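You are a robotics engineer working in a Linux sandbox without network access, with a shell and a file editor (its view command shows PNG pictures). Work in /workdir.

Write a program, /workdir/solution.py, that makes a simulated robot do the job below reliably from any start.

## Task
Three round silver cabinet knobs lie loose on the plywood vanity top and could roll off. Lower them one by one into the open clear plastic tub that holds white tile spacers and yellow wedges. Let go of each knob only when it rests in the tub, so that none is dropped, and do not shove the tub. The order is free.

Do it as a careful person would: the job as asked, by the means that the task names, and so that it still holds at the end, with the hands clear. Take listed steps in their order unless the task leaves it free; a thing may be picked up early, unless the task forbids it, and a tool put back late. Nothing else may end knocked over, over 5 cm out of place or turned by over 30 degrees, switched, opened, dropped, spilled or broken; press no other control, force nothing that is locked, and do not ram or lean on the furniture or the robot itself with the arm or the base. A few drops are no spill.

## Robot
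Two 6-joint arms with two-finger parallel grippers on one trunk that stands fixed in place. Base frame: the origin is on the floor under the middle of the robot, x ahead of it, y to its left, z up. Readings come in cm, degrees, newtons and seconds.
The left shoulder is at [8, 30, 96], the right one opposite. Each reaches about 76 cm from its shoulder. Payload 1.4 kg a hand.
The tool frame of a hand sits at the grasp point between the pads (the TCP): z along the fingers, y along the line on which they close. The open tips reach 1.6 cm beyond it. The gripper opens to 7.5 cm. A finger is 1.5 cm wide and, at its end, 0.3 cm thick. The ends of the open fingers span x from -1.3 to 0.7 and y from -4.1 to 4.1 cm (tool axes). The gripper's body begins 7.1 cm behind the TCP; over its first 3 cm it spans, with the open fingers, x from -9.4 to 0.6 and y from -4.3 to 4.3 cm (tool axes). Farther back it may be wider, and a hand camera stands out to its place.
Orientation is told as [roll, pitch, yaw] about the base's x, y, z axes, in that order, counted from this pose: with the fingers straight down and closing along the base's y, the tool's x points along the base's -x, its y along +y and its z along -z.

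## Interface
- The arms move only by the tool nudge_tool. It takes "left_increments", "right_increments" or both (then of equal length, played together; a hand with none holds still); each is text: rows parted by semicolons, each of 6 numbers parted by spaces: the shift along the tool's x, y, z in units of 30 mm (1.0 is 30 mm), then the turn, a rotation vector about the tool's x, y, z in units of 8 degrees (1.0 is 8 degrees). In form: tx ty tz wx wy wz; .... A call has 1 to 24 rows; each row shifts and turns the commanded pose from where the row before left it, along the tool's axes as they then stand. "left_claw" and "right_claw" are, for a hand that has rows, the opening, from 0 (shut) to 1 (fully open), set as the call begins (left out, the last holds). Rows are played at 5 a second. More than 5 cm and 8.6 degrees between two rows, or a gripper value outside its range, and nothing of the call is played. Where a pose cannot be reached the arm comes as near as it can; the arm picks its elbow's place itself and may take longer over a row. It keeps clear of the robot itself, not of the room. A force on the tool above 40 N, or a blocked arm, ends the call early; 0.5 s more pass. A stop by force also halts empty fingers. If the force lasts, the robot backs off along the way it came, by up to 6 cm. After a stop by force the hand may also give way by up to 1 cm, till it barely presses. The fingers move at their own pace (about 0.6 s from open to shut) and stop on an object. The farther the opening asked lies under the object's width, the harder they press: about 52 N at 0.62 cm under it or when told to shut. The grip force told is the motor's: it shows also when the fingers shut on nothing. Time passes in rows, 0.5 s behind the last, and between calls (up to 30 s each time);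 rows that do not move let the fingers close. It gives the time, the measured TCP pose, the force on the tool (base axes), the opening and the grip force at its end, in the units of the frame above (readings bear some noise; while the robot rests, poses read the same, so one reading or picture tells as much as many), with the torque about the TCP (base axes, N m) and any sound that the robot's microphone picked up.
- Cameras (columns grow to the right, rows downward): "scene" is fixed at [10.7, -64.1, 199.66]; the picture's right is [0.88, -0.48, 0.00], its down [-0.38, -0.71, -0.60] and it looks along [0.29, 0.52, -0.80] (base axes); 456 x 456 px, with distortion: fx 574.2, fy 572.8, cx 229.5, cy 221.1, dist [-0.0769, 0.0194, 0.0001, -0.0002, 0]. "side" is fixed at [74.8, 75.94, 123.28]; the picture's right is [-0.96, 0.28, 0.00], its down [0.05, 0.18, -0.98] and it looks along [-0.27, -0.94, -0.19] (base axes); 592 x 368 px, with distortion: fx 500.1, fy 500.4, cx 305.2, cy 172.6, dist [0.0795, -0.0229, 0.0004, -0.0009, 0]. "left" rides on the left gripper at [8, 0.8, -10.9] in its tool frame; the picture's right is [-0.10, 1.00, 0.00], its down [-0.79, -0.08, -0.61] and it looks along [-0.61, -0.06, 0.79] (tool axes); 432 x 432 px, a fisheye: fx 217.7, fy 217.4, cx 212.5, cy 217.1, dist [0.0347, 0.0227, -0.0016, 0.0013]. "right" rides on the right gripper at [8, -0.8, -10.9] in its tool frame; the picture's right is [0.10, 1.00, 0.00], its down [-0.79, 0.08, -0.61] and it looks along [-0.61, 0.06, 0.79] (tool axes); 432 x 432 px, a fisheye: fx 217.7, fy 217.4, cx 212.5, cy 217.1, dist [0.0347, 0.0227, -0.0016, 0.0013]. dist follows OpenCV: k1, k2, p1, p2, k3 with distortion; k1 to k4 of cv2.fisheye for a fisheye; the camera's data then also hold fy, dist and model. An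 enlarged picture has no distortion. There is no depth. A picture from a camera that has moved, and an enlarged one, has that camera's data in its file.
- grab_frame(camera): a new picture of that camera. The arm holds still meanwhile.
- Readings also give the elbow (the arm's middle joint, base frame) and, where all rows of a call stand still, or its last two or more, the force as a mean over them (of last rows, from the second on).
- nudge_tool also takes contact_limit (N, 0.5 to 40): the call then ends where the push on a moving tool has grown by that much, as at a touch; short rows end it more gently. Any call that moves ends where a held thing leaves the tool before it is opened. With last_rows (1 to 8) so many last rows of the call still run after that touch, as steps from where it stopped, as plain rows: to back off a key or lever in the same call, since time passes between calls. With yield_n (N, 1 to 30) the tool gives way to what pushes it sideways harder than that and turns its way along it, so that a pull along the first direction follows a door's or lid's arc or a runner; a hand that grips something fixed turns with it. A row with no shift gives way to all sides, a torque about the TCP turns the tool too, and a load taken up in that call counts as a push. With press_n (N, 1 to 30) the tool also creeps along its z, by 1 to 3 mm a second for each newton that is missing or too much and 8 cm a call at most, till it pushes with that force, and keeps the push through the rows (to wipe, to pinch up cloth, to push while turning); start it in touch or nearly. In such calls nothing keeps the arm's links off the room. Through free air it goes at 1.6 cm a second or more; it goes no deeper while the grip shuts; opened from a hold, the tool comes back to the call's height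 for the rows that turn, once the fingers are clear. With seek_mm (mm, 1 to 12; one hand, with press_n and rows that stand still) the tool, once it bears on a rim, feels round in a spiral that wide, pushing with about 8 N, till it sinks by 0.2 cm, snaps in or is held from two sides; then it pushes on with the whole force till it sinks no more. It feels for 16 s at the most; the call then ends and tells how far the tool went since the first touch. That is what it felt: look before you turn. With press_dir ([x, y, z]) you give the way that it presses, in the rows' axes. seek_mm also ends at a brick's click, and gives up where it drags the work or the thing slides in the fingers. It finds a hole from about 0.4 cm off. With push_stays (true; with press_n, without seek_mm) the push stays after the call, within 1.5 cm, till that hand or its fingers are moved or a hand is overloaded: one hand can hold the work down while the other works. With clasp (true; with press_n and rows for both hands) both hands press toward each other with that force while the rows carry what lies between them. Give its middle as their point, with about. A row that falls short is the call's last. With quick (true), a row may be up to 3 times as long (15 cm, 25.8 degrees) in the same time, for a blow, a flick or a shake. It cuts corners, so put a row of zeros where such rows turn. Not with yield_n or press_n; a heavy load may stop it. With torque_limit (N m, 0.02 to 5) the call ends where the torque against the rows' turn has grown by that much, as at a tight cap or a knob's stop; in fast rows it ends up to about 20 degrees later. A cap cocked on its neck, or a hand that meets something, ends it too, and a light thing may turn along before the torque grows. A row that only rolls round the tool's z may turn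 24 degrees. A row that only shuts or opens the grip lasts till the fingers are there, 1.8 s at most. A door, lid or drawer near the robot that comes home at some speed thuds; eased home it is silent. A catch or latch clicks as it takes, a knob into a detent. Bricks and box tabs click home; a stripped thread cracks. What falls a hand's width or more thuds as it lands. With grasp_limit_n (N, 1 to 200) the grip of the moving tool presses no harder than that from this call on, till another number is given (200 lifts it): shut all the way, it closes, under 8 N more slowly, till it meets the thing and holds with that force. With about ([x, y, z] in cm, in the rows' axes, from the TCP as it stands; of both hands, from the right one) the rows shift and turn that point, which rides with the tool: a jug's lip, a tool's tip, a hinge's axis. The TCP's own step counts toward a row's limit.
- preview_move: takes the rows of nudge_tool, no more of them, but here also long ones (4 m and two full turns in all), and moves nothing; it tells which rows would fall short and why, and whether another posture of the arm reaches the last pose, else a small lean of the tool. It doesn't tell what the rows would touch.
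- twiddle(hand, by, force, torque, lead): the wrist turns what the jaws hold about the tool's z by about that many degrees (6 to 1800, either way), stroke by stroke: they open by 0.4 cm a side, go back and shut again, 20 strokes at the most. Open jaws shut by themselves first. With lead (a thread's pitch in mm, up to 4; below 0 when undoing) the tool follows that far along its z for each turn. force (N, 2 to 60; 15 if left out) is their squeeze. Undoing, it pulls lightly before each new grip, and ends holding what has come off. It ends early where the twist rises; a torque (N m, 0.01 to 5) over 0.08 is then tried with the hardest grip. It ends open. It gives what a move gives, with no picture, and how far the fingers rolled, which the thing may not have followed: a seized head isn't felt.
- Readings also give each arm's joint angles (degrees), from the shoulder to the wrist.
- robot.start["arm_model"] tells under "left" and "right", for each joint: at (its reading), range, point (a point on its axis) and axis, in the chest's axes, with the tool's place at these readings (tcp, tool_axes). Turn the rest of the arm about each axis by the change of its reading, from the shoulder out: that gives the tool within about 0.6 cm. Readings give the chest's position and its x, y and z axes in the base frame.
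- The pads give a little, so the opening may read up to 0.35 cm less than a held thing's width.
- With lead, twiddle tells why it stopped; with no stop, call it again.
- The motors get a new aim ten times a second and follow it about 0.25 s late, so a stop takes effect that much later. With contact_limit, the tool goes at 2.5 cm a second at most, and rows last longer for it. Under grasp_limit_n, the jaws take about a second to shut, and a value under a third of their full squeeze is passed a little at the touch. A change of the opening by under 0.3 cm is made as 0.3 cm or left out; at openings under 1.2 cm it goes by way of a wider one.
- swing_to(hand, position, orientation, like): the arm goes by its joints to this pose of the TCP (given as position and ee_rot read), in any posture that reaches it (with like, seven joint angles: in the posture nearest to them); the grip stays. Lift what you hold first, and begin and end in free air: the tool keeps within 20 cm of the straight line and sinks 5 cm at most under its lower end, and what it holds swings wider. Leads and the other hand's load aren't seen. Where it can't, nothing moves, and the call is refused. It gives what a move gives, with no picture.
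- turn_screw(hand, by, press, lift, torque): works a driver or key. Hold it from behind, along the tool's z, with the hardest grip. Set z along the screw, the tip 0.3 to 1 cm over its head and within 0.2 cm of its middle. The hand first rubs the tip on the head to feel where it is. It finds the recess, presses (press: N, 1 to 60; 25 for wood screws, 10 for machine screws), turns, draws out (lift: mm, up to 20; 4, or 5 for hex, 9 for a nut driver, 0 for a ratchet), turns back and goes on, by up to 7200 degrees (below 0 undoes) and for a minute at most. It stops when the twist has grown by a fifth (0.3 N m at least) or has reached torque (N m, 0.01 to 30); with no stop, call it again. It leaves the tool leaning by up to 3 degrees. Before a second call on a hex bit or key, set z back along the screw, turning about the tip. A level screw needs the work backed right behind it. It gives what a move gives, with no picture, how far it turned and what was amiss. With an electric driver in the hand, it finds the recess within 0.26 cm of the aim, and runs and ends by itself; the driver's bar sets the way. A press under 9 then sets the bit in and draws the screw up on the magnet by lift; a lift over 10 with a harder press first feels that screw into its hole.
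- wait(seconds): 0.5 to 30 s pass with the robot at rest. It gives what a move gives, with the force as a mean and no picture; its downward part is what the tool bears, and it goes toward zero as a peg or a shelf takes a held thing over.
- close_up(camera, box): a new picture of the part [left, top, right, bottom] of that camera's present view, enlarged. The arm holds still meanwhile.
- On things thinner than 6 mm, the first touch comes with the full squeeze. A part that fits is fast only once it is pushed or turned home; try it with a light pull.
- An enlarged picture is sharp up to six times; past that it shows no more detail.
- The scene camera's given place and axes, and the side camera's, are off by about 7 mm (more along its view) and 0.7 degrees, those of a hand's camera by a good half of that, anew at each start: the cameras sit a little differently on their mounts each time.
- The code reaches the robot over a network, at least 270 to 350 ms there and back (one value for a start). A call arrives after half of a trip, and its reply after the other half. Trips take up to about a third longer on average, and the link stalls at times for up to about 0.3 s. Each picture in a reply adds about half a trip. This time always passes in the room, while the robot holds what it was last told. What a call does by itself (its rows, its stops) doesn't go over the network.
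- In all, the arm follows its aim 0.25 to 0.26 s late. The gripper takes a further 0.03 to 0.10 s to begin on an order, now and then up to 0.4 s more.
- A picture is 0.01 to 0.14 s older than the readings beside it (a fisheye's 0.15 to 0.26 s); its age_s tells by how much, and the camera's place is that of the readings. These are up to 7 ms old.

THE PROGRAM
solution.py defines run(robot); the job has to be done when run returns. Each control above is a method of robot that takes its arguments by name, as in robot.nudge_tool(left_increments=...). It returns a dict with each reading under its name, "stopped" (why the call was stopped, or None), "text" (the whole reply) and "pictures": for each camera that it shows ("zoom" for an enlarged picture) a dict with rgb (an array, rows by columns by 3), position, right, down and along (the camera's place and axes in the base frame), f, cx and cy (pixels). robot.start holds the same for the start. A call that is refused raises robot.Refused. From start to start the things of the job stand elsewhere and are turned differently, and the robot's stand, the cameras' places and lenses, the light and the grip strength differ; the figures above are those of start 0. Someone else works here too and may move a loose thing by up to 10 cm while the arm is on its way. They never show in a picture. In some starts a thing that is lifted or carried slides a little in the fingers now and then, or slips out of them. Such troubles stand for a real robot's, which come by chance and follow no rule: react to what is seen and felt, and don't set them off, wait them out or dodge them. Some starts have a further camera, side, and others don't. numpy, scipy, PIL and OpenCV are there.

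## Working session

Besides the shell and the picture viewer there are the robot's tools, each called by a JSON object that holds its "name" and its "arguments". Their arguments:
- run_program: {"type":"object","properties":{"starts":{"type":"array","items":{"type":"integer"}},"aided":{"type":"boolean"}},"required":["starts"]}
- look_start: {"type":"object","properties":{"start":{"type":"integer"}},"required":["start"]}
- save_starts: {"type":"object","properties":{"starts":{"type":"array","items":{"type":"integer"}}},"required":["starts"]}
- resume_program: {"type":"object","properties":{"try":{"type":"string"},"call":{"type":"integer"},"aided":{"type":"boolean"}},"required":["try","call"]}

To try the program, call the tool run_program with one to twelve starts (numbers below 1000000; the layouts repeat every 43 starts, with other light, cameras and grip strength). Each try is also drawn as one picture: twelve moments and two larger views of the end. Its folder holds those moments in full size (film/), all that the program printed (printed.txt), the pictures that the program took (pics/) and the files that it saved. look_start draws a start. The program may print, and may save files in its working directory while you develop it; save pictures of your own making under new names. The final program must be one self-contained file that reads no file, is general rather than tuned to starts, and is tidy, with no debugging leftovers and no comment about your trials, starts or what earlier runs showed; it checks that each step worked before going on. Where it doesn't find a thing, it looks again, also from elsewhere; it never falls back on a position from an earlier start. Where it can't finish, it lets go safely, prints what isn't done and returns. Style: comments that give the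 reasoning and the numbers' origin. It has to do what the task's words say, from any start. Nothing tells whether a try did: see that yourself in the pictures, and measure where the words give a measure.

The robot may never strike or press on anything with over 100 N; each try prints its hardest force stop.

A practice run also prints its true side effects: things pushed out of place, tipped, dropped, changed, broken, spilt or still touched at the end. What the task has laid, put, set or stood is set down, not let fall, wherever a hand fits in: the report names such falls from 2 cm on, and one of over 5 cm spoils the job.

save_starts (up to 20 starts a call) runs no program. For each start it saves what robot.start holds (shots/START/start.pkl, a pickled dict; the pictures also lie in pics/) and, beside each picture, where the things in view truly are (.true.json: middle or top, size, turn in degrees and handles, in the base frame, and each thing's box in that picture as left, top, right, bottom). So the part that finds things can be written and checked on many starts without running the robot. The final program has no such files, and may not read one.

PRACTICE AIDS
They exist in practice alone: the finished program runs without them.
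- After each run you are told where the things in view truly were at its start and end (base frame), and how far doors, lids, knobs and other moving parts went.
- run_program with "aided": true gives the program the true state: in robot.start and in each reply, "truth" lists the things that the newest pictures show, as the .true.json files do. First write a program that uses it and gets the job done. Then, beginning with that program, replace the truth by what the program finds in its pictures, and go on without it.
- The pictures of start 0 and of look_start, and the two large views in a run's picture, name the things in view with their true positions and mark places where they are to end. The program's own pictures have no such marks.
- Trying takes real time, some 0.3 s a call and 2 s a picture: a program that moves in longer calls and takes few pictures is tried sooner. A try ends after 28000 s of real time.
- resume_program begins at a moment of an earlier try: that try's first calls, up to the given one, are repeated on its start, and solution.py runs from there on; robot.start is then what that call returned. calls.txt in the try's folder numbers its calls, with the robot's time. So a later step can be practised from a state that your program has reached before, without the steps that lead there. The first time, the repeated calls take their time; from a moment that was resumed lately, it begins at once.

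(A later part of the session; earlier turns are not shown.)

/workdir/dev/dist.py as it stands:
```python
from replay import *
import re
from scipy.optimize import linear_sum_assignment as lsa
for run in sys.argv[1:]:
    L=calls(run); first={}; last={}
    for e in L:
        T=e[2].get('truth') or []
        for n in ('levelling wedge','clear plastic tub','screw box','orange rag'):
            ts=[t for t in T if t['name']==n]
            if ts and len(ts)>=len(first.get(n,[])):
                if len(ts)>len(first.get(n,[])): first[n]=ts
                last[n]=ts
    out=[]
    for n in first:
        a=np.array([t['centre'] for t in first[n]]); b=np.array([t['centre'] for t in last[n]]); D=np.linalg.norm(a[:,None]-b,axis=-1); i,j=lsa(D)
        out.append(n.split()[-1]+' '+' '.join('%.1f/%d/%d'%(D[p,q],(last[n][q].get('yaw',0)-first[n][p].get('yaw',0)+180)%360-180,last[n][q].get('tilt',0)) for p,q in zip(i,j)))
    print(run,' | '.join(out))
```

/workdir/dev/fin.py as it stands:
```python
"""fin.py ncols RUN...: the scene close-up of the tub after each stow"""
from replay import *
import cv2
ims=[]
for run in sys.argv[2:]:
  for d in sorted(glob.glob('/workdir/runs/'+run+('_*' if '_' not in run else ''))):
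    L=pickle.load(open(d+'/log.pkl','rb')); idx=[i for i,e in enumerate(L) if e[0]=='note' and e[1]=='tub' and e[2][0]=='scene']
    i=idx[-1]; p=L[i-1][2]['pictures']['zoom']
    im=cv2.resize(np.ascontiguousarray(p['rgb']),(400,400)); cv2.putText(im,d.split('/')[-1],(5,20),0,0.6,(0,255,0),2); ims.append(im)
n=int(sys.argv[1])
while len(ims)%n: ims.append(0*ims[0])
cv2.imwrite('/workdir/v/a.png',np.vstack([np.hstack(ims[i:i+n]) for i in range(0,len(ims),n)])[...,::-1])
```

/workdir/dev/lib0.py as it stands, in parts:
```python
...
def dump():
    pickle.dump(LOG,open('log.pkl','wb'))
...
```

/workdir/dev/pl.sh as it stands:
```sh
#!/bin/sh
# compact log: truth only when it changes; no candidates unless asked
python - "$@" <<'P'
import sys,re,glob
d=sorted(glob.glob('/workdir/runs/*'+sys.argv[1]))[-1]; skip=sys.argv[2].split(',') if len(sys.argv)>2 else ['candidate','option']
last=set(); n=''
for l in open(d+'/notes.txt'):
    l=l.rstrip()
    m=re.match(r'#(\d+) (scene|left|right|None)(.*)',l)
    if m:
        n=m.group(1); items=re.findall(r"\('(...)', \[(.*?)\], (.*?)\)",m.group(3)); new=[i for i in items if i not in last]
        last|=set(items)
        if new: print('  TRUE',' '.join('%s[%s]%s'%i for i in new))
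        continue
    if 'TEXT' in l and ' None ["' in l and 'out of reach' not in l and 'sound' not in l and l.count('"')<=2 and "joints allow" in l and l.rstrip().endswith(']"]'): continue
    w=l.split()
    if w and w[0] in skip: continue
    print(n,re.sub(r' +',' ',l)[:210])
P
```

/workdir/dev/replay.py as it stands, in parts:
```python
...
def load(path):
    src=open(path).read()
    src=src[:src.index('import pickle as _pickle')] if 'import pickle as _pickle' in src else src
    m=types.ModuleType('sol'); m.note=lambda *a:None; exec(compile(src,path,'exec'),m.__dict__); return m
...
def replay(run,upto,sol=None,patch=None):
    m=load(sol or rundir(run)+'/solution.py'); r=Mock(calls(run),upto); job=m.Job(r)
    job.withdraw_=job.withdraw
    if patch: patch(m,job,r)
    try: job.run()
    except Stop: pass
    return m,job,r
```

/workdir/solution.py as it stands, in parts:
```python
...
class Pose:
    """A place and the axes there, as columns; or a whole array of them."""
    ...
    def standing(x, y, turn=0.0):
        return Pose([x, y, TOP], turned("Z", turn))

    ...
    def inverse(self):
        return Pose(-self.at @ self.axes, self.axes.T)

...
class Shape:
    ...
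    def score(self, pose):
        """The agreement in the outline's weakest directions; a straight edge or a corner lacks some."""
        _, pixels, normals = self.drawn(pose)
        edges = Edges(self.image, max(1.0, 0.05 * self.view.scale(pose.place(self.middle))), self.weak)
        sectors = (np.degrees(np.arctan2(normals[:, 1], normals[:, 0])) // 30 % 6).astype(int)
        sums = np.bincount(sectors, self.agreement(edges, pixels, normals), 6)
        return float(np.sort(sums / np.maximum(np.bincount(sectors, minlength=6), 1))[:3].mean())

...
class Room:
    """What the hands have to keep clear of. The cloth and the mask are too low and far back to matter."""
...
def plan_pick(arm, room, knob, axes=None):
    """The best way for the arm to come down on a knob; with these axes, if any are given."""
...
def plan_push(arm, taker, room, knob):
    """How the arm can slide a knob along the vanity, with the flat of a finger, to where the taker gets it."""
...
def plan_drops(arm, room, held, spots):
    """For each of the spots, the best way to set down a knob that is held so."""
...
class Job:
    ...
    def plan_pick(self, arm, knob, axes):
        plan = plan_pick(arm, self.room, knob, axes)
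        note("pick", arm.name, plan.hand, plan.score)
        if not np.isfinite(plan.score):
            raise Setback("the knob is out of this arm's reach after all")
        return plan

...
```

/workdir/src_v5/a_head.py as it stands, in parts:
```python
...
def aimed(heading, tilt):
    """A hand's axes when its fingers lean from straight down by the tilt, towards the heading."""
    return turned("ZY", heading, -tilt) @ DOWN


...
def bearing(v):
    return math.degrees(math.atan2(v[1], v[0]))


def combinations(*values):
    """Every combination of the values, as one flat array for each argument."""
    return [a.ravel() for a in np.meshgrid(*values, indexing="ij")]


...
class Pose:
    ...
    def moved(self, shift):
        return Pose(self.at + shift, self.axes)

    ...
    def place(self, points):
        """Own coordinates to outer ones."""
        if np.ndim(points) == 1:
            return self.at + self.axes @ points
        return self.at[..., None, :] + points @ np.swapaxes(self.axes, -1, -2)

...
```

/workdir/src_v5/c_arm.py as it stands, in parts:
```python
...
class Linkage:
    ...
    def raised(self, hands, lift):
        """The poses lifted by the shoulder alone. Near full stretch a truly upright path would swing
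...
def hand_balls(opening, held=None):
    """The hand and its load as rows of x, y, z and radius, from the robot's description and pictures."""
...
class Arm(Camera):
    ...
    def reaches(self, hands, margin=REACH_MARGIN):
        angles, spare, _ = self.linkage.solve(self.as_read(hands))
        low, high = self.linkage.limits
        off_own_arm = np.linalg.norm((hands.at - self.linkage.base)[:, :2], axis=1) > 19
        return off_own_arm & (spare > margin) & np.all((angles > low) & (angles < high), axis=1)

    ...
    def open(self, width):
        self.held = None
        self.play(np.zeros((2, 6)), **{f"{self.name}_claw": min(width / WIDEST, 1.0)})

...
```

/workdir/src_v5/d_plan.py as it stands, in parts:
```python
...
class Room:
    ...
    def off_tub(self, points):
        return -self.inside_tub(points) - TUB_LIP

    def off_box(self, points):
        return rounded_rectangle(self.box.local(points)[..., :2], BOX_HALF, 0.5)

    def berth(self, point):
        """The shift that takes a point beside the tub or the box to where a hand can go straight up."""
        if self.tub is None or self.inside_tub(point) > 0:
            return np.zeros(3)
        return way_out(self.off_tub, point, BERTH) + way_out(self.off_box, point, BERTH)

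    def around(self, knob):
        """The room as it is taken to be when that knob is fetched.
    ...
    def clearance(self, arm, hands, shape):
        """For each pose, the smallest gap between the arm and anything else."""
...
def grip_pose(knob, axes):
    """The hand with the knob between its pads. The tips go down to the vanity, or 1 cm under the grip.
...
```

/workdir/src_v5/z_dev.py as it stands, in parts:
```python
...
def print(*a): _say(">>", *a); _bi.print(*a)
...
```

```bash
cd /workdir/dev; export OMP_NUM_THREADS=1; ./pl.sh 036_start49 lower,mount,learnt,shut,rim,via,drop,held | cut -c1-200 | grep -v 'tub sight' | head -90; python dist.py 036_start44 036_start45 036_start46 036_start47 036_start49 036_start50 036_start51 036_start53 034_start57 034_start86 034_start95 034_start55 034_start105; python fin.py 4 036_start44 036_start45 036_start46 036_start47 036_start49 036_start50 036_start51 036_start53
```

```text
  TRUE cab[56.9, 24.5, 90.8]0 cle[66.4, -0.1, 93.5]-77.0 cab[53.6, -7.6, 90.8]0 cab[48.6, 18.8, 90.8]0
10  box <[ 52.75 -22. 89.6 ] yaw90 ax[0. 0.]> 0.75
11  tub scene <[66.06 -1.74 89.6 ] yaw-77 ax[ 0. -0.]> 0.59
12  candidate scene <[56.63 23.37 89.6 ] yaw-0 ax[ 0. -0.]> 0.59
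13  candidate scene <[53.09 -9.37 89.6 ] yaw-0 ax[ 0. -0.]> 0.62
14  candidate scene <[48.22 17.59 89.6 ] yaw-0 ax[ 0. -0.]> 0.60
14  ways <[56.63 23.37 89.6 ] yaw-0 ax[ 0. -0.]> [('left', None, -0.7), ('right', None, -inf), ('left', 4, 0.86), ('right', 0, -inf)]
14  ways <[53.09 -9.37 89.6 ] yaw-0 ax[ 0. -0.]> [('left', None, -0.72), ('right', None, 1.09)]
14  ways <[48.22 17.59 89.6 ] yaw-0 ax[ 0. -0.]> [('left', None, -0.7), ('right', None, 1.1)]
14  task <[56.63 23.37 89.6 ] yaw-0 ax[ 0. -0.]> left 4 [-3. 2.4 3.26] 0 67.88
14  task <[53.09 -9.37 89.6 ] yaw-0 ax[ 0. -0.]> right None [ 0.75 -0.8 3.03] 0 65.43
14  task <[48.22 17.59 89.6 ] yaw-0 ax[ 0. -0.]> right None [0.75 3.2 3.03] 0 69.35
14  pick left <[56.34 23.45 89.6 ] h-15 t25.0> 2.50
14  pick left <[56.34 23.45 89.6 ] h-15 t25.0> 2.50
17  sight left <[56.75 24.32 88.81] yaw-0 ax[1.9 1. ]> 0.56 <[56.63 23.79 95.74] h-12 t32.0>
18  sight left <[56.58 23.38 89.65] yaw-0 ax[0.3 0.2]> 0.59 <[56.32 22.73 96.53] h-10 t33.4>
18  pick left <[56.33 23.47 89.6 ] h-15 t25.0> 2.50
21  sight left <[56.61 23.67 89.73] yaw0 ax[0. 0.]> 0.57 <[56.6 23.32 92.87] h-13 t28.8>
23  sight left <[56.58 23.67 89.62] yaw0 ax[ 0. -0.]> 0.52 <[56.51 23.71 91.29] h-13 t27.0>
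30  sight left <[56.56 23.71 89.59] yaw-0 ax[ 0. -0.8]> 0.48 <[56.37 23.78 89.76] h-15 t25.6>
  TRUE cab[56.5, 22.9, 90.8]0
  TRUE cab[56.4, 22.7, 90.8]0
39  sight left <[56.01 21.63 89.59] yaw0 ax[-0.2 0.9]> 0.50 <[55.81 20.85 89.9 ] h-14 t26.4>
  TRUE cab[56.3, 22.6, 90.9]0
45  sight left <[56.04 21.84 89.63] yaw0 ax[-0.1 -0.5]> 0.44 <[55.78 21.73 89.88] h-14 t25.4>
51  sight left <[55.99 21.81 89.59] yaw0 ax[ 0.2 -0.5]> 0.51 <[55.84 21.92 89.77] h-15 t25.5>
  TRUE cab[55.8, 20.5, 90.9]0
60  sight left <[55.35 19.36 89.57] yaw0 ax[-0.3 0.8]> 0.51 <[55. 18.61 89.88] h-9 t26.3>
  TRUE cab[55.4, 19.4, 90.9]0
67  sight left <[55.19 18.63 89.61] yaw0 ax[-0.1 -0.6]> 0.53 <[55.26 19.42 90.03] h-15 t25.6>
75  sight left <[55.09 18.36 89.56] yaw-0 ax[0.2 0.4]> 0.55 <[54.76 17.78 89.82] h-13 t25.9>
81  sight left <[55.13 18.61 89.65] yaw-0 ax[ 0.1 -0.2]> 0.50 <[55.18 18.42 90.08] h-14 t25.9>
86  sight left <[55.16 18.66 89.59] yaw-0 ax[-0.2 -0.4]> 0.47 <[54.96 18.64 89.77] h-15 t25.7>
  TRUE cab[54.6, 16.2, 90.8]0
96  sight left <[54.25 15.25 89.58] yaw-0 ax[-0.1 0.5]> 0.51 <[53.78 14.53 89.87] h-13 t25.7>
  TRUE cab[54.5, 16.1, 90.9]0
99  sight left <[54.29 15.34 89.64] yaw-0 ax[0.4 0.3]> 0.45 <[53.9 15.24 89.98] h-14 t25.5>
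103  sight left <[54.25 15.36 89.58] yaw-0 ax[-0.4 -0.7]> 0.48 <[54.02 15.51 89.76] h-14 t25.4>
  TRUE cab[53.9, 13.8, 90.9]0
110  sight left <[53.54 12.94 89.6 ] yaw-0 ax[0. 0.2]> 0.51 <[53.16 12.18 90.14] h-16 t25.4>
117  box <[ 52.75 -22. 89.6 ] yaw90 ax[0. 0.]> 0.75
118  tub scene <[66.06 -1.75 89.6 ] yaw-77 ax[ 0. -0.]> 0.60
118  stayed 69.38 0.00
119  candidate scene <[53.5 12.55 89.6 ] yaw0 ax[0. 0.]> 0.58
120  candidate scene <[53.1 -9.37 89.6 ] yaw-0 ax[ 0. -0.]> 0.62
121  candidate scene <[48.21 17.58 89.6 ] yaw-0 ax[ 0. -0.]> 0.60
121  ways <[53.5 12.55 89.6 ] yaw0 ax[0. 0.]> [('left', None, -0.73), ('right', None, 0.76)]
121  ways <[53.1 -9.37 89.6 ] yaw-0 ax[ 0. -0.]> [('left', None, -0.74), ('right', None, 0.79)]
121  ways <[48.21 17.58 89.6 ] yaw-0 ax[ 0. -0.]> [('left', None, -0.73), ('right', None, 0.76)]
121  task <[53.5 12.55 89.6 ] yaw0 ax[0. 0.]> right None [-3. 2.4 3.26] 0 69.38
121  task <[53.1 -9.37 89.6 ] yaw-0 ax[ 0. -0.]> right None [ 0.75 -0.8 3.03] 0 65.43
121  task <[48.21 17.58 89.6 ] yaw-0 ax[ 0. -0.]> right None [0.75 3.2 3.03] 0 69.35
121  pick right <[53.5 12.55 89.6 ] h42 t45.0> 2.00
121  pick right <[53.5 12.55 89.6 ] h42 t45.0> 2.00
127  sight right <[54.07 12.74 89.48] yaw0 ax[-1.6 1.7]> 0.58 <[53.84 12.71 95.89] h42 t50.8>
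128  sight right <[53.49 12.52 89.62] yaw0 ax[-0.5 0.4]> 0.60 <[53.42 12.37 96.01] h44 t50.8>
128  pick right <[53.44 12.56 89.6 ] h42 t45.0> 2.00
130  sight right <[53.44 12.54 89.65] yaw0 ax[-0.2 0.1]> 0.59 <[53.54 12.78 93.27] h42 t48.6>
132  sight right <[53.41 12.5 89.59] yaw0 ax[ 0. -0.1]> 0.51 <[53.47 12.63 91.62] h42 t47.0>
136  sight right <[53.49 12.51 89.58] yaw-0 ax[ 0.1 -0.2]> 0.57 <[53.37 12.47 89.72] h42 t45.1>
  TRUE cab[53.5, 13.7, 91.3]0
140  ways <[53.1 -9.37 89.6 ] yaw-0 ax[ 0. -0.]> [('left', None, -0.74), ('right', None, 0.63)]
140  ways <[48.21 17.58 89.6 ] yaw-0 ax[ 0. -0.]> [('left', None, -0.73), ('right', None, 0.59), ('left', 1, 0.43), ('right', 0, -inf)]
  TRUE cab[61.4, -2.6, 101.9]23
145  ways <[53.1 -9.37 89.6 ] yaw-0 ax[ 0. -0.]> [('left', None, -0.81), ('right', None, 0.5), ('left', 1, -0.09), ('right', 1, -1.06)]
145  ways <[48.21 17.58 89.6 ] yaw-0 ax[ 0. -0.]> [('left', None, -0.8), ('right', None, 0.4), ('left', 1, 0.3), ('right', 0, -inf)]
  TRUE cab[69.5, 0.0, 102.1]23
  TRUE cab[69.5, -0.2, 99.6]21
  TRUE cab[69.5, -0.3, 97.3]19
  TRUE cab[69.8, -0.2, 93.7]10
169  stowed <[69.72 -1.66 92.69] yaw-28 ax[-16.8 -3.3]> <[69.59 -1.77 92.66] yaw0 ax[-10.1 2.3]> 0.60
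170  look 0
177  box <[ 52.75 -22. 89.6 ] yaw90 ax[0. 0.]> 0.75
178  tub scene <[66.05 -1.78 89.6 ] yaw-77 ax[ 0. -0.]> 0.54
178  stayed 60.38 0.00
179  candidate scene <[53.09 -9.38 89.6 ] yaw-0 ax[ 0. -0.]> 0.62
180  candidate scene <[48.22 17.58 89.6 ] yaw0 ax[0. 0.]> 0.61
180  ways <[53.09 -9.38 89.6 ] yaw-0 ax[ 0. -0.]> [('left', None, -1.56), ('right', None, 0.32), ('left', 1, -0.09), ('right', 1, -1.81)]
180  ways <[48.22 17.58 89.6 ] yaw0 ax[0. 0.]> [('left', None, -1.54), ('right', None, 0.29), ('left', 1, 0.12), ('right', 0, -inf)]
180  task <[53.09 -9.38 89.6 ] yaw-0 ax[ 0. -0.]> right None [ 0.75 -0. 3.02] 0 66.24
180  task <[48.22 17.58 89.6 ] yaw0 ax[0. 0.]> right None [-3. 2.4 3.26] 0 69.29
180  pick right <[48.22 17.58 89.6 ] h48 t45.0> 2.00
180  pick right <[48.22 17.58 89.6 ] h48 t45.0> 2.00
185  sight right <[48.03 17.69 89.88] yaw-0 ax[ 0.2 -0.7]> 0.56 <[48.59 17.71 95.5 ] h48 t50.6>
186  sight right <[48.22 17.58 89.61] yaw-0 ax[ 0. -0.3]> 0.57 <[48.77 17.66 95.21] h48 t50.2>
186  pick right <[48.22 17.56 89.6 ] h48 t45.0> 2.00
188  sight right <[48.2 17.6 89.66] yaw-0 ax[-0. -0.2]> 0.59 <[48.3 17.72 92.83] h48 t48.1>
190  sight right <[48.21 17.62 89.55] yaw-0 ax[ 0. -0.1]> 0.52 <[48.27 17.74 91.55] h48 t46.9>
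194  sight right <[48.35 17.6 89.6 ] yaw-0 ax[-0.2 -0.2]> 0.54 <[48.16 17.61 89.75] h48 t45.2>
  TRUE cab[48.3, 18.8, 91.1]0
036_start44 tub 0.0/0/0 | box 0.0/0/0 | wedge 1.7/-6/30 0.9/-2/11 0.5/-5/19 1.1/-2/0 0.6/-2/0 | rag 0.0/0/0
036_start45 tub 0.1/0/0 | box 0.0/0/0 | wedge 0.1/0/0 0.0/0/0 0.0/0/0 0.0/0/0 0.0/0/0 | rag 0.0/0/0
036_start46 tub 0.0/0/0 | box 0.0/0/0 | wedge 0.1/1/0 0.2/1/0 0.0/0/0 0.1/1/0 0.0/0/0 | rag 0.0/0/0
036_start47 tub 0.0/0/0 | box 0.0/0/0 | wedge 0.1/0/0 0.0/0/0 0.0/0/0 0.0/0/0 0.0/0/0 | rag 0.0/0/0
036_start49 tub 0.0/0/0 | box 0.0/0/0 | rag 0.0/0/0 | wedge 0.1/1/0 0.0/0/0 0.0/0/3 0.0/0/0 0.0/0/0
036_start50 tub 0.0/-1/0 | box 0.0/0/0 | wedge 0.7/0/0 0.2/-3/0 0.0/0/0 0.5/-8/21 0.2/-1/0
036_start51 tub 0.0/0/0 | box 0.0/0/0 | wedge 0.3/0/0 0.0/0/0 0.1/0/0 0.0/0/0 0.0/0/0 | rag 0.0/0/0
036_start53 tub 0.0/0/0 | box 0.0/0/0 | wedge 0.4/0/0 0.1/0/0 0.0/0/0 0.0/0/0 0.0/0/0 | rag 0.0/0/0
034_start57 tub 0.0/0/0 | box 0.0/0/0 | rag 0.0/0/0 | wedge 0.1/0/0 0.4/0/0 0.0/1/0 0.0/0/0 0.2/0/0
034_start86 tub 0.0/0/0 | box 0.0/0/0 | wedge 0.4/0/0 0.1/1/0 0.0/0/0 0.0/0/0 0.0/0/0
034_start95 tub 0.0/0/0 | box 0.0/0/0 | wedge 0.0/0/0 0.0/0/0 0.1/0/0 0.0/0/0 0.0/0/1 | rag 0.0/0/0
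034_start55 tub 0.0/-1/0 | box 0.0/0/0 | wedge 0.0/0/0 0.0/0/0 0.0/0/0 0.0/0/0 0.0/0/0
034_start105 tub 0.0/0/0 | box 0.0/0/0 | wedge 0.6/2/0 0.2/3/0 0.0/0/0 0.3/-3/0 0.2/-1/0 | rag 0.0/0/0
```

View /workdir/v/a.png

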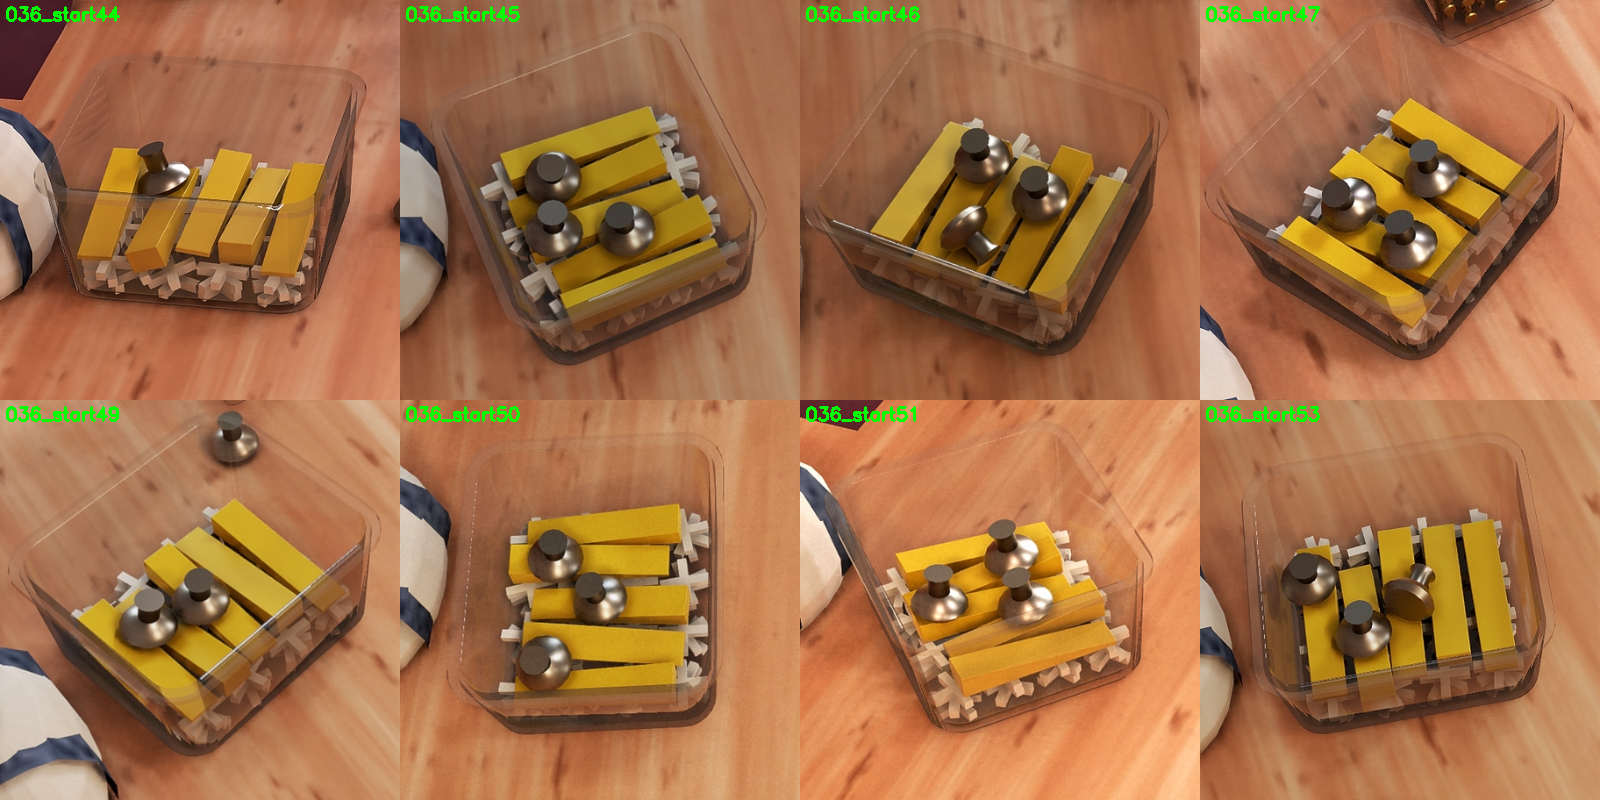

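View /workdir/runs/036_start49/film.png

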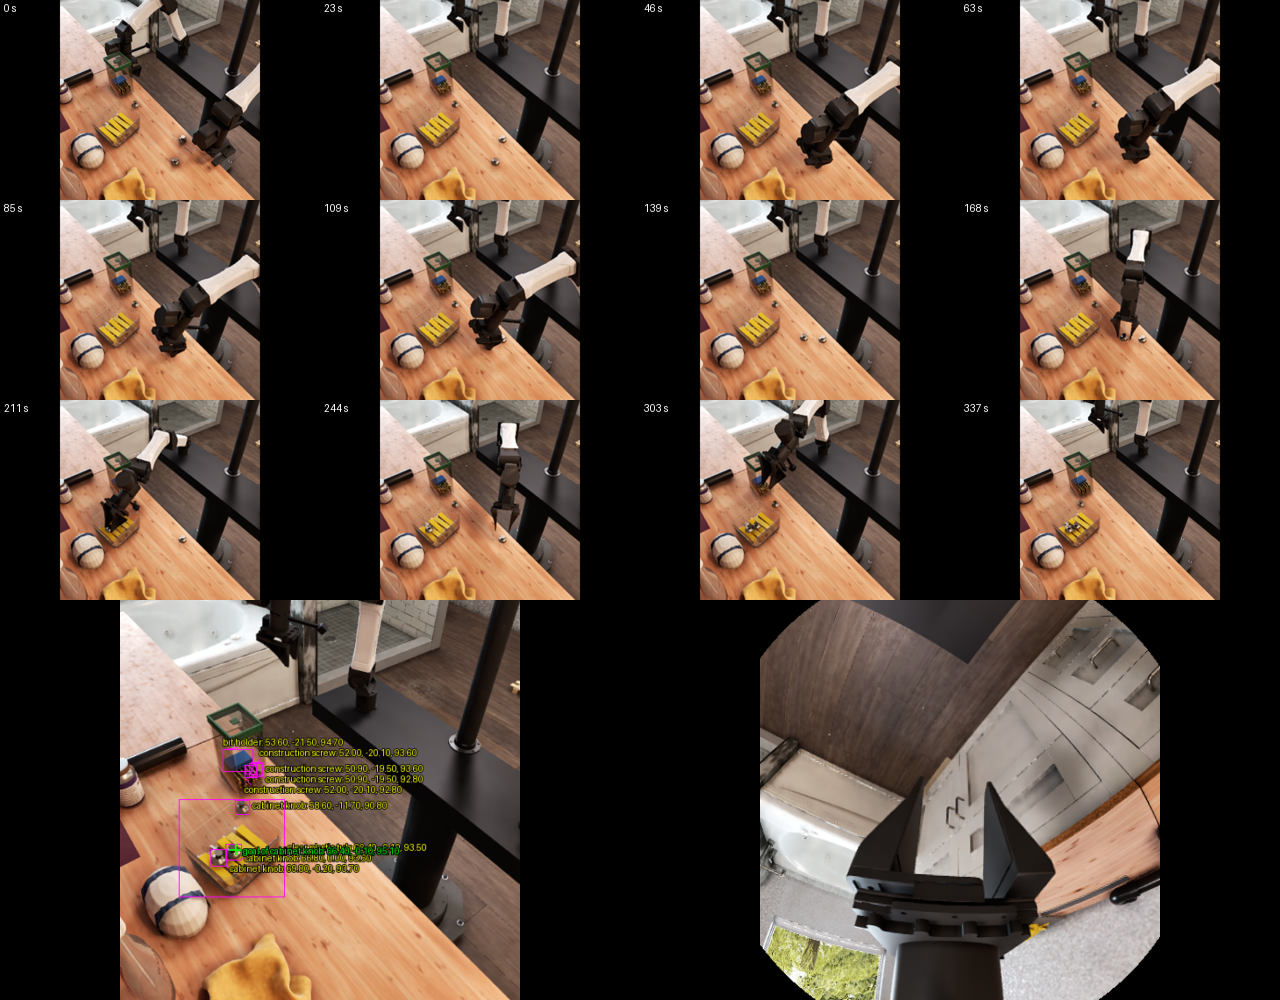

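```bash
cd /workdir/dev; export OMP_NUM_THREADS=1; ./pl.sh 036_start49 lower,mount,learnt,shut,rim,drop,held | cut -c1-200 | grep -v 'tub sight' | tail -22; cat > y1.py <<'E'
from replay import *
m,job,r=replay('036_start49',10**6)
room=job.room; knob=room.loose[0]; print(knob.at,room.box.at,m.bearing(room.box.axes[:,0]),room.tub.at, room.off_box(knob.at),room.off_tub(knob.at))
pickle.dump(((knob.at,knob.axes),(room.box.at,room.box.axes),(room.tub.at,room.tub.axes)),open('/tmp/k49.pkl','wb'))
for arm in job.arms:
    print(arm.name,arm.linkage.limits,arm.offset)
    straight=m.bearing(knob.at-arm.linkage.base)
    turns,tilts=np.arange(-120,121,10),np.arange(10,71,5)
    turn,tilt=m.combinations(turns,tilts)
    hands=m.grip_pose(knob,m.aimed(straight+turn,tilt)); rr=room.around(knob); shape=m.hand_balls(m.PICK_OPENING)
    ok=arm.reaches(hands); g=rr.clearance(arm,hands,shape)
    hov=arm.linkage.raised(hands,6).moved(room.berth(knob.place(m.KNOB_WAIST))); g2=rr.clearance(arm,hov,shape); ok2=arm.reaches(hov)
    print('     ',''.join('%10d'%t for t in tilts))
    for i,t in enumerate(turns): print('%5d'%(t+straight),''.join(('%5.1f%5.1f'%(g[k],g2[k] if ok2[k] else np.nan) if ok[k] else '         .') for k in range(i*len(tilts),(i+1)*len(tilts))))
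E
python y1.py
```

```text
231  stayed 49.25 0.00
232  candidate scene <[53.09 -9.37 89.6 ] yaw-0 ax[ 0. -0.]> 0.62
232  ways <[53.09 -9.37 89.6 ] yaw-0 ax[ 0. -0.]> [('left', None, -2.83), ('right', None, 0.26), ('left', 1, -0.11), ('right', 1, -3.08)]
232  task <[53.09 -9.37 89.6 ] yaw-0 ax[ 0. -0.]> right None [-3. 2.4 3.26] 0 69.30
232  pick right <[53.02 -9.38 89.6 ] h1 t40.0> 2.34
232  pick right <[53.02 -9.38 89.6 ] h1 t40.0> 2.34
232  via right <[46.4 -5.7 96.25] h4 t46.3>
232  via right <[53.39 -9.18 95.6 ] h4 t46.3>
  TRUE cab[58.6, -11.7, 90.8]0
236  other <[ 55.61 -11.63 92.26] h-163 t68.8> 0.14 0.05
236  sight right <[ 55.61 -11.63 92.26] h-163 t68.8> 0.09 <[53.18 -9.53 95.93] h4 t46.1>
236 >> Setback: the knob is not where it was.
236  via right <[50.79 -4.02 96.1 ] h4 t46.1>
236  via right <[41.62 -8. 96.1 ] h4 t46.1>
236  via right <[ 18.01 -50.77 96.1 ] h-60 t5.0>
241  box <[ 52.75 -22. 89.6 ] yaw90 ax[0. 0.]> 0.75
242  tub scene <[66.05 -1.75 89.6 ] yaw-77 ax[ 0. -0.]> 0.55
242  stayed 49.62 0.00
243  candidate scene <[ 58.1 -13.55 89.6 ] yaw-0 ax[ 0. -0.]> 0.54
243  ways <[ 58.1 -13.55 89.6 ] yaw-0 ax[ 0. -0.]> [('left', None, -inf), ('right', None, -inf), ('left', 0, -inf), ('right', 0, -inf)]
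243 >> 2 of 3 knobs were set down in the tub.
243 >> Not done: a knob is still on the vanity, at x 58, y -14.
Setback: the knob is not where it was.
2 of 3 knobs were set down in the tub.
Not done: a knob is still on the vanity, at x 58, y -14.
[ 58.1  -13.55  89.6 ] [ 52.75 -22.    89.6 ] 89.99999999999999 [66.06 -1.74 89.6 ] 3.55416924570363 4.4043162063681836
left [[-144.  -84.    6.  -84.    6. -114.]
 [ 169.  114.  171.   84.  174.  114.]] [-0.31 -1.04  0.55]
              10        15        20        25        30        35        40        45        50        55        60        65        70
 -159          .         .         .         .         .         .         .         .         .         .         .         .         .
 -149          .         .         .         .         .         .         .         .         .         .         .         .         .
 -139          .         .         .         .         .         .         .         .         .         .         .         .         .
 -129          .         .         .         .         .         .         .         .         .         .         .         .         .
 -119          .         .         .         .         .         .         .         .         .         .         .         .         .
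 -109          .         .         .         .         .         .         .         .         .         .         .         .         .
  -99          .         .         .         .         .         .         .         .         .         .         .         .         .
  -89          .         .         .         .         .         .         .         .         .         .         .         .         .
  -79          .         .         .         .         .         .         .         .         .         .         .         . -4.4 -0.4
  -69          .         .         .         .         .         .         .         .         .         . -1.8  0.0 -3.1  0.0 -4.4  0.0
  -59          .         .         .         .         .         .         .         .         . -0.5  0.1 -1.8  0.0 -3.1  0.0 -4.4  0.0
  -49          .         .         .         .         .         .         .         .         . -0.5  0.6 -1.8  0.9 -3.1  0.9 -4.4  0.3
  -39          .         .         .         .         .         .         .         .         . -0.5  0.1 -1.8  0.7 -3.1  0.8 -4.4  0.3
  -29          .         .         .         .         .         .         .         .         . -0.5  0.0 -1.8  0.2 -3.1  0.6 -4.4  0.3
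  -19          .         .         .         .         .         .         .         .         . -0.5  0.0 -1.8  0.0 -3.1  0.1 -4.4  0.3
   -9          .         .         .         .         .         .         .         .         .         . -1.8  0.0 -3.1  0.0 -4.4  0.0
    0          .         .         .         .         .         .         .         .         .         .         . -3.1 -1.1 -4.4 -1.2
   10          .         .         .         .         .         .         .         .         .         .         .         .         .
   20          .         .         .         .         .         .         .         .         .         .         .         .         .
   30          .         .         .         .         .         .         .         .         .         .         .         .         .
   40          .         .         .         .         .         .         .         .         .         .         .         .         .
   50          .         .         .         .         .         .         .         .         .         .         .         .         .
   60          .         .         .         .         .         .         .         .         .         .         .         .         .
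   70          .         .         .         .         .         .         .         .         .         .         .         .         .
   80          .         .         .         .         .         .         .         .         .         .         .         .         .
right [[-144.  -84.    6.  -84.    6. -114.]
 [ 169.  114.  171.   84.  174.  114.]] [-0.81 -1.41  0.27]
              10        15        20        25        30        35        40        45        50        55        60        65        70
 -102          .         .         .         .         .         .         .         .         .         .         .         .         .
  -92          .         .         .         .         .         .         .         .         .         .         .         .         .
  -82          .         .         .         .         .         .         .         .         .         .         .         .         .
  -72          .         .         .         .         .         .         .         .         .         .         .         .         .
  -62          .         .         .         .         .         .         .         .         .         .         .         .         .
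  -52          .         .         .         .         .         .         .         .         .         .         .         .         .
  -42          .         .         .         .         .         .         .         .  0.0  0.0 -0.5  0.0 -1.8  0.0 -3.1  0.5 -4.4  1.1
  -32          .         .         .         .         .         . -0.8 -0.1 -0.2 -0.0  0.0  0.0 -0.5  0.0 -1.8  0.0 -3.1  0.0 -4.4  0.4
  -22          .         .         .         .         . -0.5 -0.7 -0.9 -0.4 -0.6 -0.2 -0.2 -0.2 -0.5 -0.1 -1.8  0.0 -3.1  0.0 -4.4  0.0
  -12          .         .         .         . -1.0 -1.3 -0.8 -1.1 -0.8 -0.9 -1.0 -0.7 -0.7 -0.6 -0.5 -0.6 -1.8 -0.6 -3.1 -0.5 -4.4 -0.2
   -2          .         .         .         . -1.1 -1.5 -1.2 -1.5 -1.1 -1.4 -1.1 -1.4 -1.2 -1.4 -1.1 -1.3 -1.8 -1.3 -3.1 -1.4 -4.4 -1.3
    7          .         .         .         . -1.6 -1.6 -1.6 -1.6 -1.6 -1.6 -1.6 -1.6 -1.6 -1.6 -1.6 -1.6 -1.8 -1.6 -3.1 -1.6 -4.4 -1.6
   17          .         .         . -1.6 -1.6 -1.6 -1.6 -1.6 -1.6 -2.0 -1.6 -2.4 -1.6 -2.6 -1.9 -2.6 -2.6 -2.6 -2.4 -3.1 -2.7 -4.4 -2.5
   27          .         .         . -1.6 -1.6 -1.9 -1.6 -2.6 -1.6 -3.0 -1.7 -3.0 -2.4 -3.0 -2.9 -3.0 -3.0 -3.0 -3.0 -3.3 -3.0 -4.4 -3.0
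   37          .         .         . -1.6 -1.6 -2.5 -1.6 -3.0 -1.6 -3.0 -2.1 -3.0 -2.7 -3.0 -3.0 -3.0 -3.0 -3.0 -3.0 -3.9 -3.0 -4.4 -3.0
   47          .         .         .         . -2.8 -1.6 -3.0 -1.6 -3.0 -2.1 -3.0 -2.7 -3.0 -3.0 -3.0 -3.0 -3.1 -3.0 -4.0 -3.0 -4.4 -3.0
   57          .         .         .         . -2.8 -1.6 -3.0 -1.7 -3.0 -2.1 -3.0 -2.6 -3.0 -3.0 -3.9 -3.0 -3.4 -3.0 -4.0 -3.0 -4.4 -3.0
   67          .         .         .         . -2.8 -1.6 -3.0 -1.6 -3.0 -2.0 -3.0 -2.5 -3.0 -3.0 -3.8 -3.0 -4.0 -3.0 -4.0 -3.0 -4.4 -3.0
   77          .         .         .         .         .         . -3.0 -1.9 -3.0 -2.4 -3.0 -2.9 -3.4 -3.0 -4.0 -3.0 -3.9 -3.0 -4.4 -3.0
   87          .         .         .         .         .         .         .         . -2.4 -2.8 -3.1 -3.0 -4.0 -3.0 -3.6 -3.0 -4.4 -3.0
   97          .         .         .         .         .         .         .         .         .         .         .         .         .
  107          .         .         .         .         .         .         .         .         .         .         .         .         .
  117          .         .         .         .         .         .         .         .         .         .         .         .         .
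  127          .         .         .         .         .         .         .         .         .         .         .         .         .
  137          .         .         .         .         .         .         .         .         .         .         .         .         .
```

```bash
cd /workdir/dev; export OMP_NUM_THREADS=1; cat > y2.py <<'E'
"""knob jumps on the vanity while no hand is near (logged truth)"""
from replay import *
m=load('/workdir/solution.py')
for d in sorted(glob.glob('/workdir/runs/*')):
    try: L=[e for e in pickle.load(open(d+'/log.pkl','rb')) if e[0]!='note']
    except Exception: continue
    prev=None; tub=box=None; hands={}
    for n,e in enumerate(L):
        r=e[2]; T=r.get('truth') or []
        for s in ('left','right'):
            if s+'_position' in r: hands[s]=np.array(r[s+'_position'])
        for t in T:
            if 'tub' in t['name']: tub=t
            if t['name']=='screw box': box=t
        ks=np.array([t['centre'] for t in T if 'knob' in t['name']])
        if len(ks)==3:
            if prev is not None and tub and box:
                D=np.linalg.norm(prev[0][:,None]-ks,axis=-1)
                gone=[i for i in range(3) if D[i].min()>3]; new=[j for j in range(3) if D[:,j].min()>3]
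                if len(gone)==1 and len(new)==1 and prev[0][gone[0]][2]<91.3 and ks[new[0]][2]<91.3 and n-prev[1]<12 and min(h[2] for h in list(hands.values())+prev[2] if h[0]>25)>93 if any(h[0]>25 for h in hands.values()) else False:
                    R=m.Room(); R.tub=m.Pose.standing(*tub['centre'][:2],tub['yaw']); R.box=m.Pose.standing(*box['centre'][:2],box['yaw'])
                    a,b=prev[0][gone[0]],ks[new[0]]
                    print(d[14:],n,a[:2],b[:2],'d%.1f'%np.linalg.norm(a-b),'tub %.1f box %.1f other %.1f'%(R.off_tub(b),R.off_box(b),np.sort(np.linalg.norm(ks-b,axis=1))[1]))
            prev=ks,n,list(hands.values())
E
python y2.py; cat w1.py | head -40
```

```text
"""near-wall planning: feasibility and true clearance"""
from replay import *
m,job,r=replay(sys.argv[1],int(sys.argv[2]),sol=rundir(sys.argv[1])+'/solution.py')
m2=load('/workdir/solution.py'); j=m2.Job(Mock(calls(sys.argv[1]),0)); P=lambda p:m2.Pose(p.at,p.axes)
j.room.tub,j.room.box=P(job.room.tub),P(job.room.box); room=j.room
print('tub',room.tub.at,m2.bearing(room.tub.axes[:,0]),'box',room.box.at)
for ang in range(90,271,22):
    d=m2.turned('Z',ang)[:,0]; s=np.linspace(5,15,200); p=room.tub.at+s[:,None]*d
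    p=p[np.argmin(np.abs(room.inside_tub(p)+1.3))]; nrm=m2.bearing(m2.way_out(room.off_tub,p,5))
    out=[]
    for way in [(0,0)]+[(nrm+h,110.6) for h in (0,30,45,60,90,135,180)]:
        k=m2.toppled(m2.Pose.standing(*p[:2]),*way); k=k.moved((p-k.place(m2.KNOB_RIM))*[1,1,0])
        room.loose=[k]
        plans=[(m2.plan_pick(a,room,k),a) for a in j.arms]; pl,a=max(plans,key=lambda x:x[0].score)
        if np.isfinite(pl.score):
            room.loose=[]; g=room.clearance(a,pl.hand.line_to(pl.hover,0.5,4),m2.hand_balls(4.6)).min()
            z=pl.hand.axes[:,2]; c=abs(pl.hand.axes[:,1]@k.axes[:,2])/.936
            out.append('%s h%+3.0f t%.0f sk%2.0f g%.1f s%+.1f'%(a.name[0],(m2.bearing(z)-nrm)%360-180,np.degrees(np.arccos(-z[2])),np.degrees(np.arcsin(min(c,1))),g,pl.score))
        else: out.append('%-26s'%'-')
    print(ang,'n%4.0f'%nrm,' | '.join(out))Traceback (most recent call last):
  File "/workdir/dev/y2.py", line 9, in <module>
    r=e[2]; T=r.get('truth') or []
      ~^^^
IndexError: tuple index out of range
```

```bash
cd /workdir/dev; export OMP_NUM_THREADS=1; sed -i "s/if e\[0\]!='note'\]/if e[0]!='note' and len(e)==3 and isinstance(e[2],dict)]/" y2.py; python y2.py
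```

```text
006_start3 51 [56.  34.9] [52.6 39.2] d5.5 tub 22.2 box 48.6 other 31.0
006_start3 52 [52.6 39.2] [50.4 41.9] d3.5 tub 25.3 box 51.3 other 33.0
010_start4 56 [39.5 -9. ] [40.7 -3. ] d6.1 tub 3.8 box 11.6 other 19.3
018_start5 94 [41.7 18.3] [48.6 19.9] d7.1 tub 12.7 box 29.4 other 21.5
021_start19 16 [47.4 18.4] [51.9 25.9] d8.7 tub 18.5 box 40.4 other 18.0
026_start5 226 [46.8 24.2] [51.5 17.9] d7.9 tub 9.4 box 27.3 other 5.7
027_start10 125 [ 43.6 -14. ] [ 47.8 -10.8] d5.3 tub 6.9 box 8.6 other 14.6
028_start13 234 [46.1  0.2] [48.2  6. ] d6.2 tub 8.0 box 25.7 other 18.2
032_start43 82 [ 46.7 -11.1] [53.6 -9. ] d7.2 tub 9.3 box 5.5 other 23.9
032_start48 251 [45.1 24.9] [50.  23.6] d5.1 tub 15.0 box 33.0 other 25.8
032_start55 129 [51.5 21.9] [45.9 18.1] d6.8 tub 13.7 box 32.7 other 20.2
032_start62 18 [47.4  0.4] [52.   6.3] d7.5 tub 4.3 box 20.8 other 12.2
034_start105 82 [47.4 18.4] [47.6  9.7] d8.7 tub 9.2 box 24.4 other 15.4
034_start95 99 [41.1  3.1] [45.9 -2.5] d7.4 tub 9.8 box 17.1 other 13.6
036_start44 154 [50.4 -3.7] [43.5 -9.8] d9.2 tub 11.2 box 4.9 other 23.1
036_start45 74 [ 47.2 -10. ] [55.9 -7.2] d9.1 tub 3.9 box 8.0 other 15.8
036_start46 16 [55.8 34.2] [60.1 42. ] d8.9 tub 24.7 box 52.0 other 36.5
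036_start47 16 [51.5 26.7] [54.3 32.5] d6.4 tub 26.6 box 47.4 other 18.8
036_start49 235 [53.6 -7.6] [ 58.4 -11.5] d6.2 tub 4.1 box 3.1 other 14.5
036_start53 47 [ 43.6 -14. ] [ 49.5 -13.8] d5.9 tub 9.4 box 6.0 other 29.3
```

```bash
cd /workdir/dev; export OMP_NUM_THREADS=1; cat > y3.py <<'E'
"""feasibility of knobs moved by 5..9.5 cm, over the known layouts"""
from replay import *
import json
m=load(sys.argv[1] if len(sys.argv)>1 else '/workdir/solution.py')
def layout(s):
    st=pickle.load(open('/workdir/shots/%d/start.pkl'%s,'rb')); T=[]
    for f in glob.glob('/workdir/shots/%d/**/*scene*.true.json'%s,recursive=True):
        j=json.load(open(f)); T+=j if isinstance(j,list) else j['things']
    g=lambda n:[t for t in T if t['name']==n]
    class R: start=st
    job=m.Job(R); t=g('clear plastic tub')[0]; b=g('screw box')[0]
    job.room.tub=m.Pose.standing(*t['centre'][:2],t['yaw']); job.room.box=m.Pose.standing(*b['centre'][:2],b['yaw'])
    for a in job.arms: a.offset=np.array([-0.3,0,0.5]); a.doubt=1.5
    return job,[np.array(k['centre'][:2]) for k in g('cabinet knob')]
def one(s):
    job,ks=layout(s); room=job.room; out=[]; rng=np.random.default_rng(s)
    model=m.Pose.standing(0,0); held=m.grip_pose(model,m.aimed(0,m.PICK_TILT)).inverse()@model
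    drops={a:m.plan_drops(a,room,held,m.SPOTS).score.max() for a in job.arms}
    for k in ks:
        for _ in range(40):
            a=rng.uniform(0,6.283); p=k+rng.uniform(5,9.5)*np.array([np.cos(a),np.sin(a)]); knob=m.Pose.standing(*p)
            if room.off_tub(knob.at)<3.5 or room.off_box(knob.at)<3 or p[0]<room.box.at[0]-6: continue
            room.loose=[knob]; sc=[min(m.plan_pick(a,room,knob).score,drops[a]) for a in job.arms]; how='pick'
            if max(sc)<0:
                ps=[min(m.plan_push(a,b,room,knob).score,drops[b]) for a,b in (job.arms,job.arms[::-1])]
                if max(ps)>max(sc): sc=ps; how='push'
            out.append((s,*p,max(sc),how=='push',room.off_tub(knob.at),room.off_box(knob.at)))
    return out
if __name__=='__main__':
    from multiprocessing import Pool
    with Pool(2) as p: A=np.array(sum(p.map(one,range(20),1),[]))
    bad=~np.isfinite(A[:,3]); print(len(A),'infeasible',bad.mean(),'neg',(A[:,3]<0).mean(),'push',A[:,4].mean()); print(A[bad][:,[0,1,2,5,6]]); pickle.dump(A,open('/tmp/feas.pkl','wb'))
E
time python y3.py
```

```text
multiprocessing.pool.RemoteTraceback: 
"""
Traceback (most recent call last):
  File "/workdir/dev/y3.py", line 16, in one
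    job,ks=layout(s); room=job.room; out=[]; rng=np.random.default_rng(s)
           ~~~~~~^^^
  File "/workdir/dev/y3.py", line 11, in layout
    job=m.Job(R); t=g('clear plastic tub')[0]; b=g('screw box')[0]
                                                 ~~~~~~~~~~~~~~^^^
IndexError: list index out of range
"""

The above exception was the direct cause of the following exception:

Traceback (most recent call last):
  File "/workdir/dev/y3.py", line 31, in <module>
    with Pool(2) as p: A=np.array(sum(p.map(one,range(20),1),[]))
                                      ~~~~~^^^^^^^^^^^^^^^^^
IndexError: list index out of range

real	0m0.699s
user	0m0.507s
sys	0m0.118s
```

```bash
cd /workdir/dev; export OMP_NUM_THREADS=1; find ../shots/3 -type f; python - <<'E'
import json,glob
for s in range(20):
    T=[]
    for f in glob.glob('/workdir/shots/%d/**/*.true.json'%s,recursive=True):
        j=json.load(open(f)); T+=j if isinstance(j,list) else j['things']
    print(s,{(t['name'],tuple(t['centre'])) for t in T if t['name'] in ('screw box','clear plastic tub')},len({tuple(t['centre']) for t in T if 'cabinet knob'==t['name']}))
E
```

```text
../shots/3/start.pkl
../shots/3/pics/000_scene.png
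../shots/3/pics/000_left.json
../shots/3/pics/000_left.png
../shots/3/pics/000_side.true.json
../shots/3/pics/000_scene.json
../shots/3/pics/000_scene.true.json
../shots/3/pics/000_right.true.json
../shots/3/pics/000_right.png
../shots/3/pics/000_left.true.json
../shots/3/pics/000_side.json
../shots/3/pics/000_right.json
../shots/3/pics/000_side.png
0 {('clear plastic tub', (66.5, 4.9, 93.5))} 3
1 {('clear plastic tub', (61.5, 0.7, 93.5))} 3
2 {('clear plastic tub', (61.2, 5.4, 93.5))} 3
3 {('clear plastic tub', (59.2, 7.9, 93.5))} 3
4 {('clear plastic tub', (54.1, -3.4, 93.5))} 3
5 {('clear plastic tub', (61.0, 1.3, 93.5))} 3
6 {('clear plastic tub', (66.4, -0.1, 93.5))} 3
7 {('clear plastic tub', (65.4, 9.4, 93.5))} 3
8 {('clear plastic tub', (59.7, 6.2, 93.5))} 3
9 {('clear plastic tub', (63.0, -2.4, 93.5))} 3
10 {('clear plastic tub', (55.8, 1.8, 93.5))} 3
11 {('clear plastic tub', (56.5, 0.7, 93.5))} 3
12 {('clear plastic tub', (60.3, 1.4, 93.5))} 3
13 {('clear plastic tub', (64.0, -1.2, 93.5))} 3
14 {('clear plastic tub', (62.8, -15.2, 93.5))} 3
15 {('clear plastic tub', (59.7, -0.3, 93.5))} 3
16 {('clear plastic tub', (66.0, -7.1, 93.5))} 3
17 {('clear plastic tub', (59.9, -7.0, 93.5))} 3
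18 {('clear plastic tub', (58.9, 2.8, 93.5))} 3
19 {('clear plastic tub', (64.3, 1.2, 93.5))} 3
```

```bash
cd /workdir/dev; export OMP_NUM_THREADS=1; python - <<'E'
import glob,pickle
B={}
for d in sorted(glob.glob('/workdir/runs/0[23]*'))[::-1]:
    s=int(d.split('start')[1])%43
    if s in B: continue
    try: L=pickle.load(open(d+'/log.pkl','rb'))
    except Exception: continue
    for e in L:
        if e[0]!='note' and isinstance(e[-1],dict):
            b=[t for t in e[-1].get('truth') or [] if t['name']=='screw box']
            if b: B[s]=b[0]; break
print({s:(B[s]['centre'],B[s]['yaw']) for s in sorted(B)}); pickle.dump(B,open('/workdir/dev/boxes.pkl','wb'))
E
sed -i "s/b=g('screw box')\[0\]/b=pickle.load(open('\/workdir\/dev\/boxes.pkl','rb'))[s]/; s/p.map(one,range(20),1)/p.map(one,sorted(pickle.load(open('boxes.pkl','rb'))),1)/" y3.py; time python y3.py
```

```text
{0: ([53.5, -19.7, 98.0], -88.0), 1: ([48.5, -19.7, 98.0], -88.0), 2: ([48.5, -19.7, 98.0], -88.0), 3: ([48.5, -14.7, 98.0], -88.0), 4: ([43.5, -19.7, 98.0], -88.0), 5: ([48.5, -14.7, 98.0], -88.0), 6: ([53.5, -19.7, 98.0], -88.0), 7: ([53.5, -14.7, 98.0], -88.0), 8: ([48.5, -14.7, 98.0], -88.0), 9: ([48.5, -24.7, 98.0], -88.0), 10: ([43.5, -24.7, 98.0], -88.0), 11: ([43.5, -19.7, 98.0], -88.0), 12: ([48.5, -19.7, 98.0], -88.0), 13: ([53.5, -24.7, 98.0], -88.0), 14: ([48.5, -24.7, 98.0], -88.0), 15: ([48.5, -19.7, 98.0], -88.0), 16: ([53.5, -24.7, 98.0], -88.0), 17: ([48.5, -24.7, 98.0], -88.0), 18: ([48.5, -19.7, 98.0], -88.0), 19: ([53.5, -19.7, 98.0], -88.0)}
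1308 infeasible 0.013761467889908258 neg 0.02217125382262997 push 0.07415902140672782
[[  7.    65.38  -9.95  11.23   7.74]
 [  7.    68.19  -2.58   4.13  12.74]
 [  7.    66.09  -3.65   5.01  10.41]
 [  7.    64.95  -3.65   4.91   9.49]
 [  7.    67.29  -6.33   7.79  10.26]
 [  7.    64.07  -9.39  10.56   6.45]
 [  7.    67.88  -4.43   5.94  11.55]
 [  7.    61.58  -9.91  10.88   3.95]
 [  7.    67.3   -4.     5.46  11.24]
 [  7.    61.45 -11.74  12.7    3.75]
 [  7.    66.68  -7.13   8.53   9.43]
 [  7.    66.18  -6.78   8.14   9.06]
 [  7.    66.76  -5.6    7.01  10.03]
 [ 10.    51.1  -18.79  13.81   3.61]
 [ 13.    62.44 -18.22   7.52   5.05]
 [ 13.    61.15 -18.29   7.6    3.81]
 [ 13.    61.63 -20.81  10.1    3.96]
 [ 15.    55.01 -11.96   4.19   3.59]]
real	0m41.012s
user	1m13.937s
sys	0m4.826s
```

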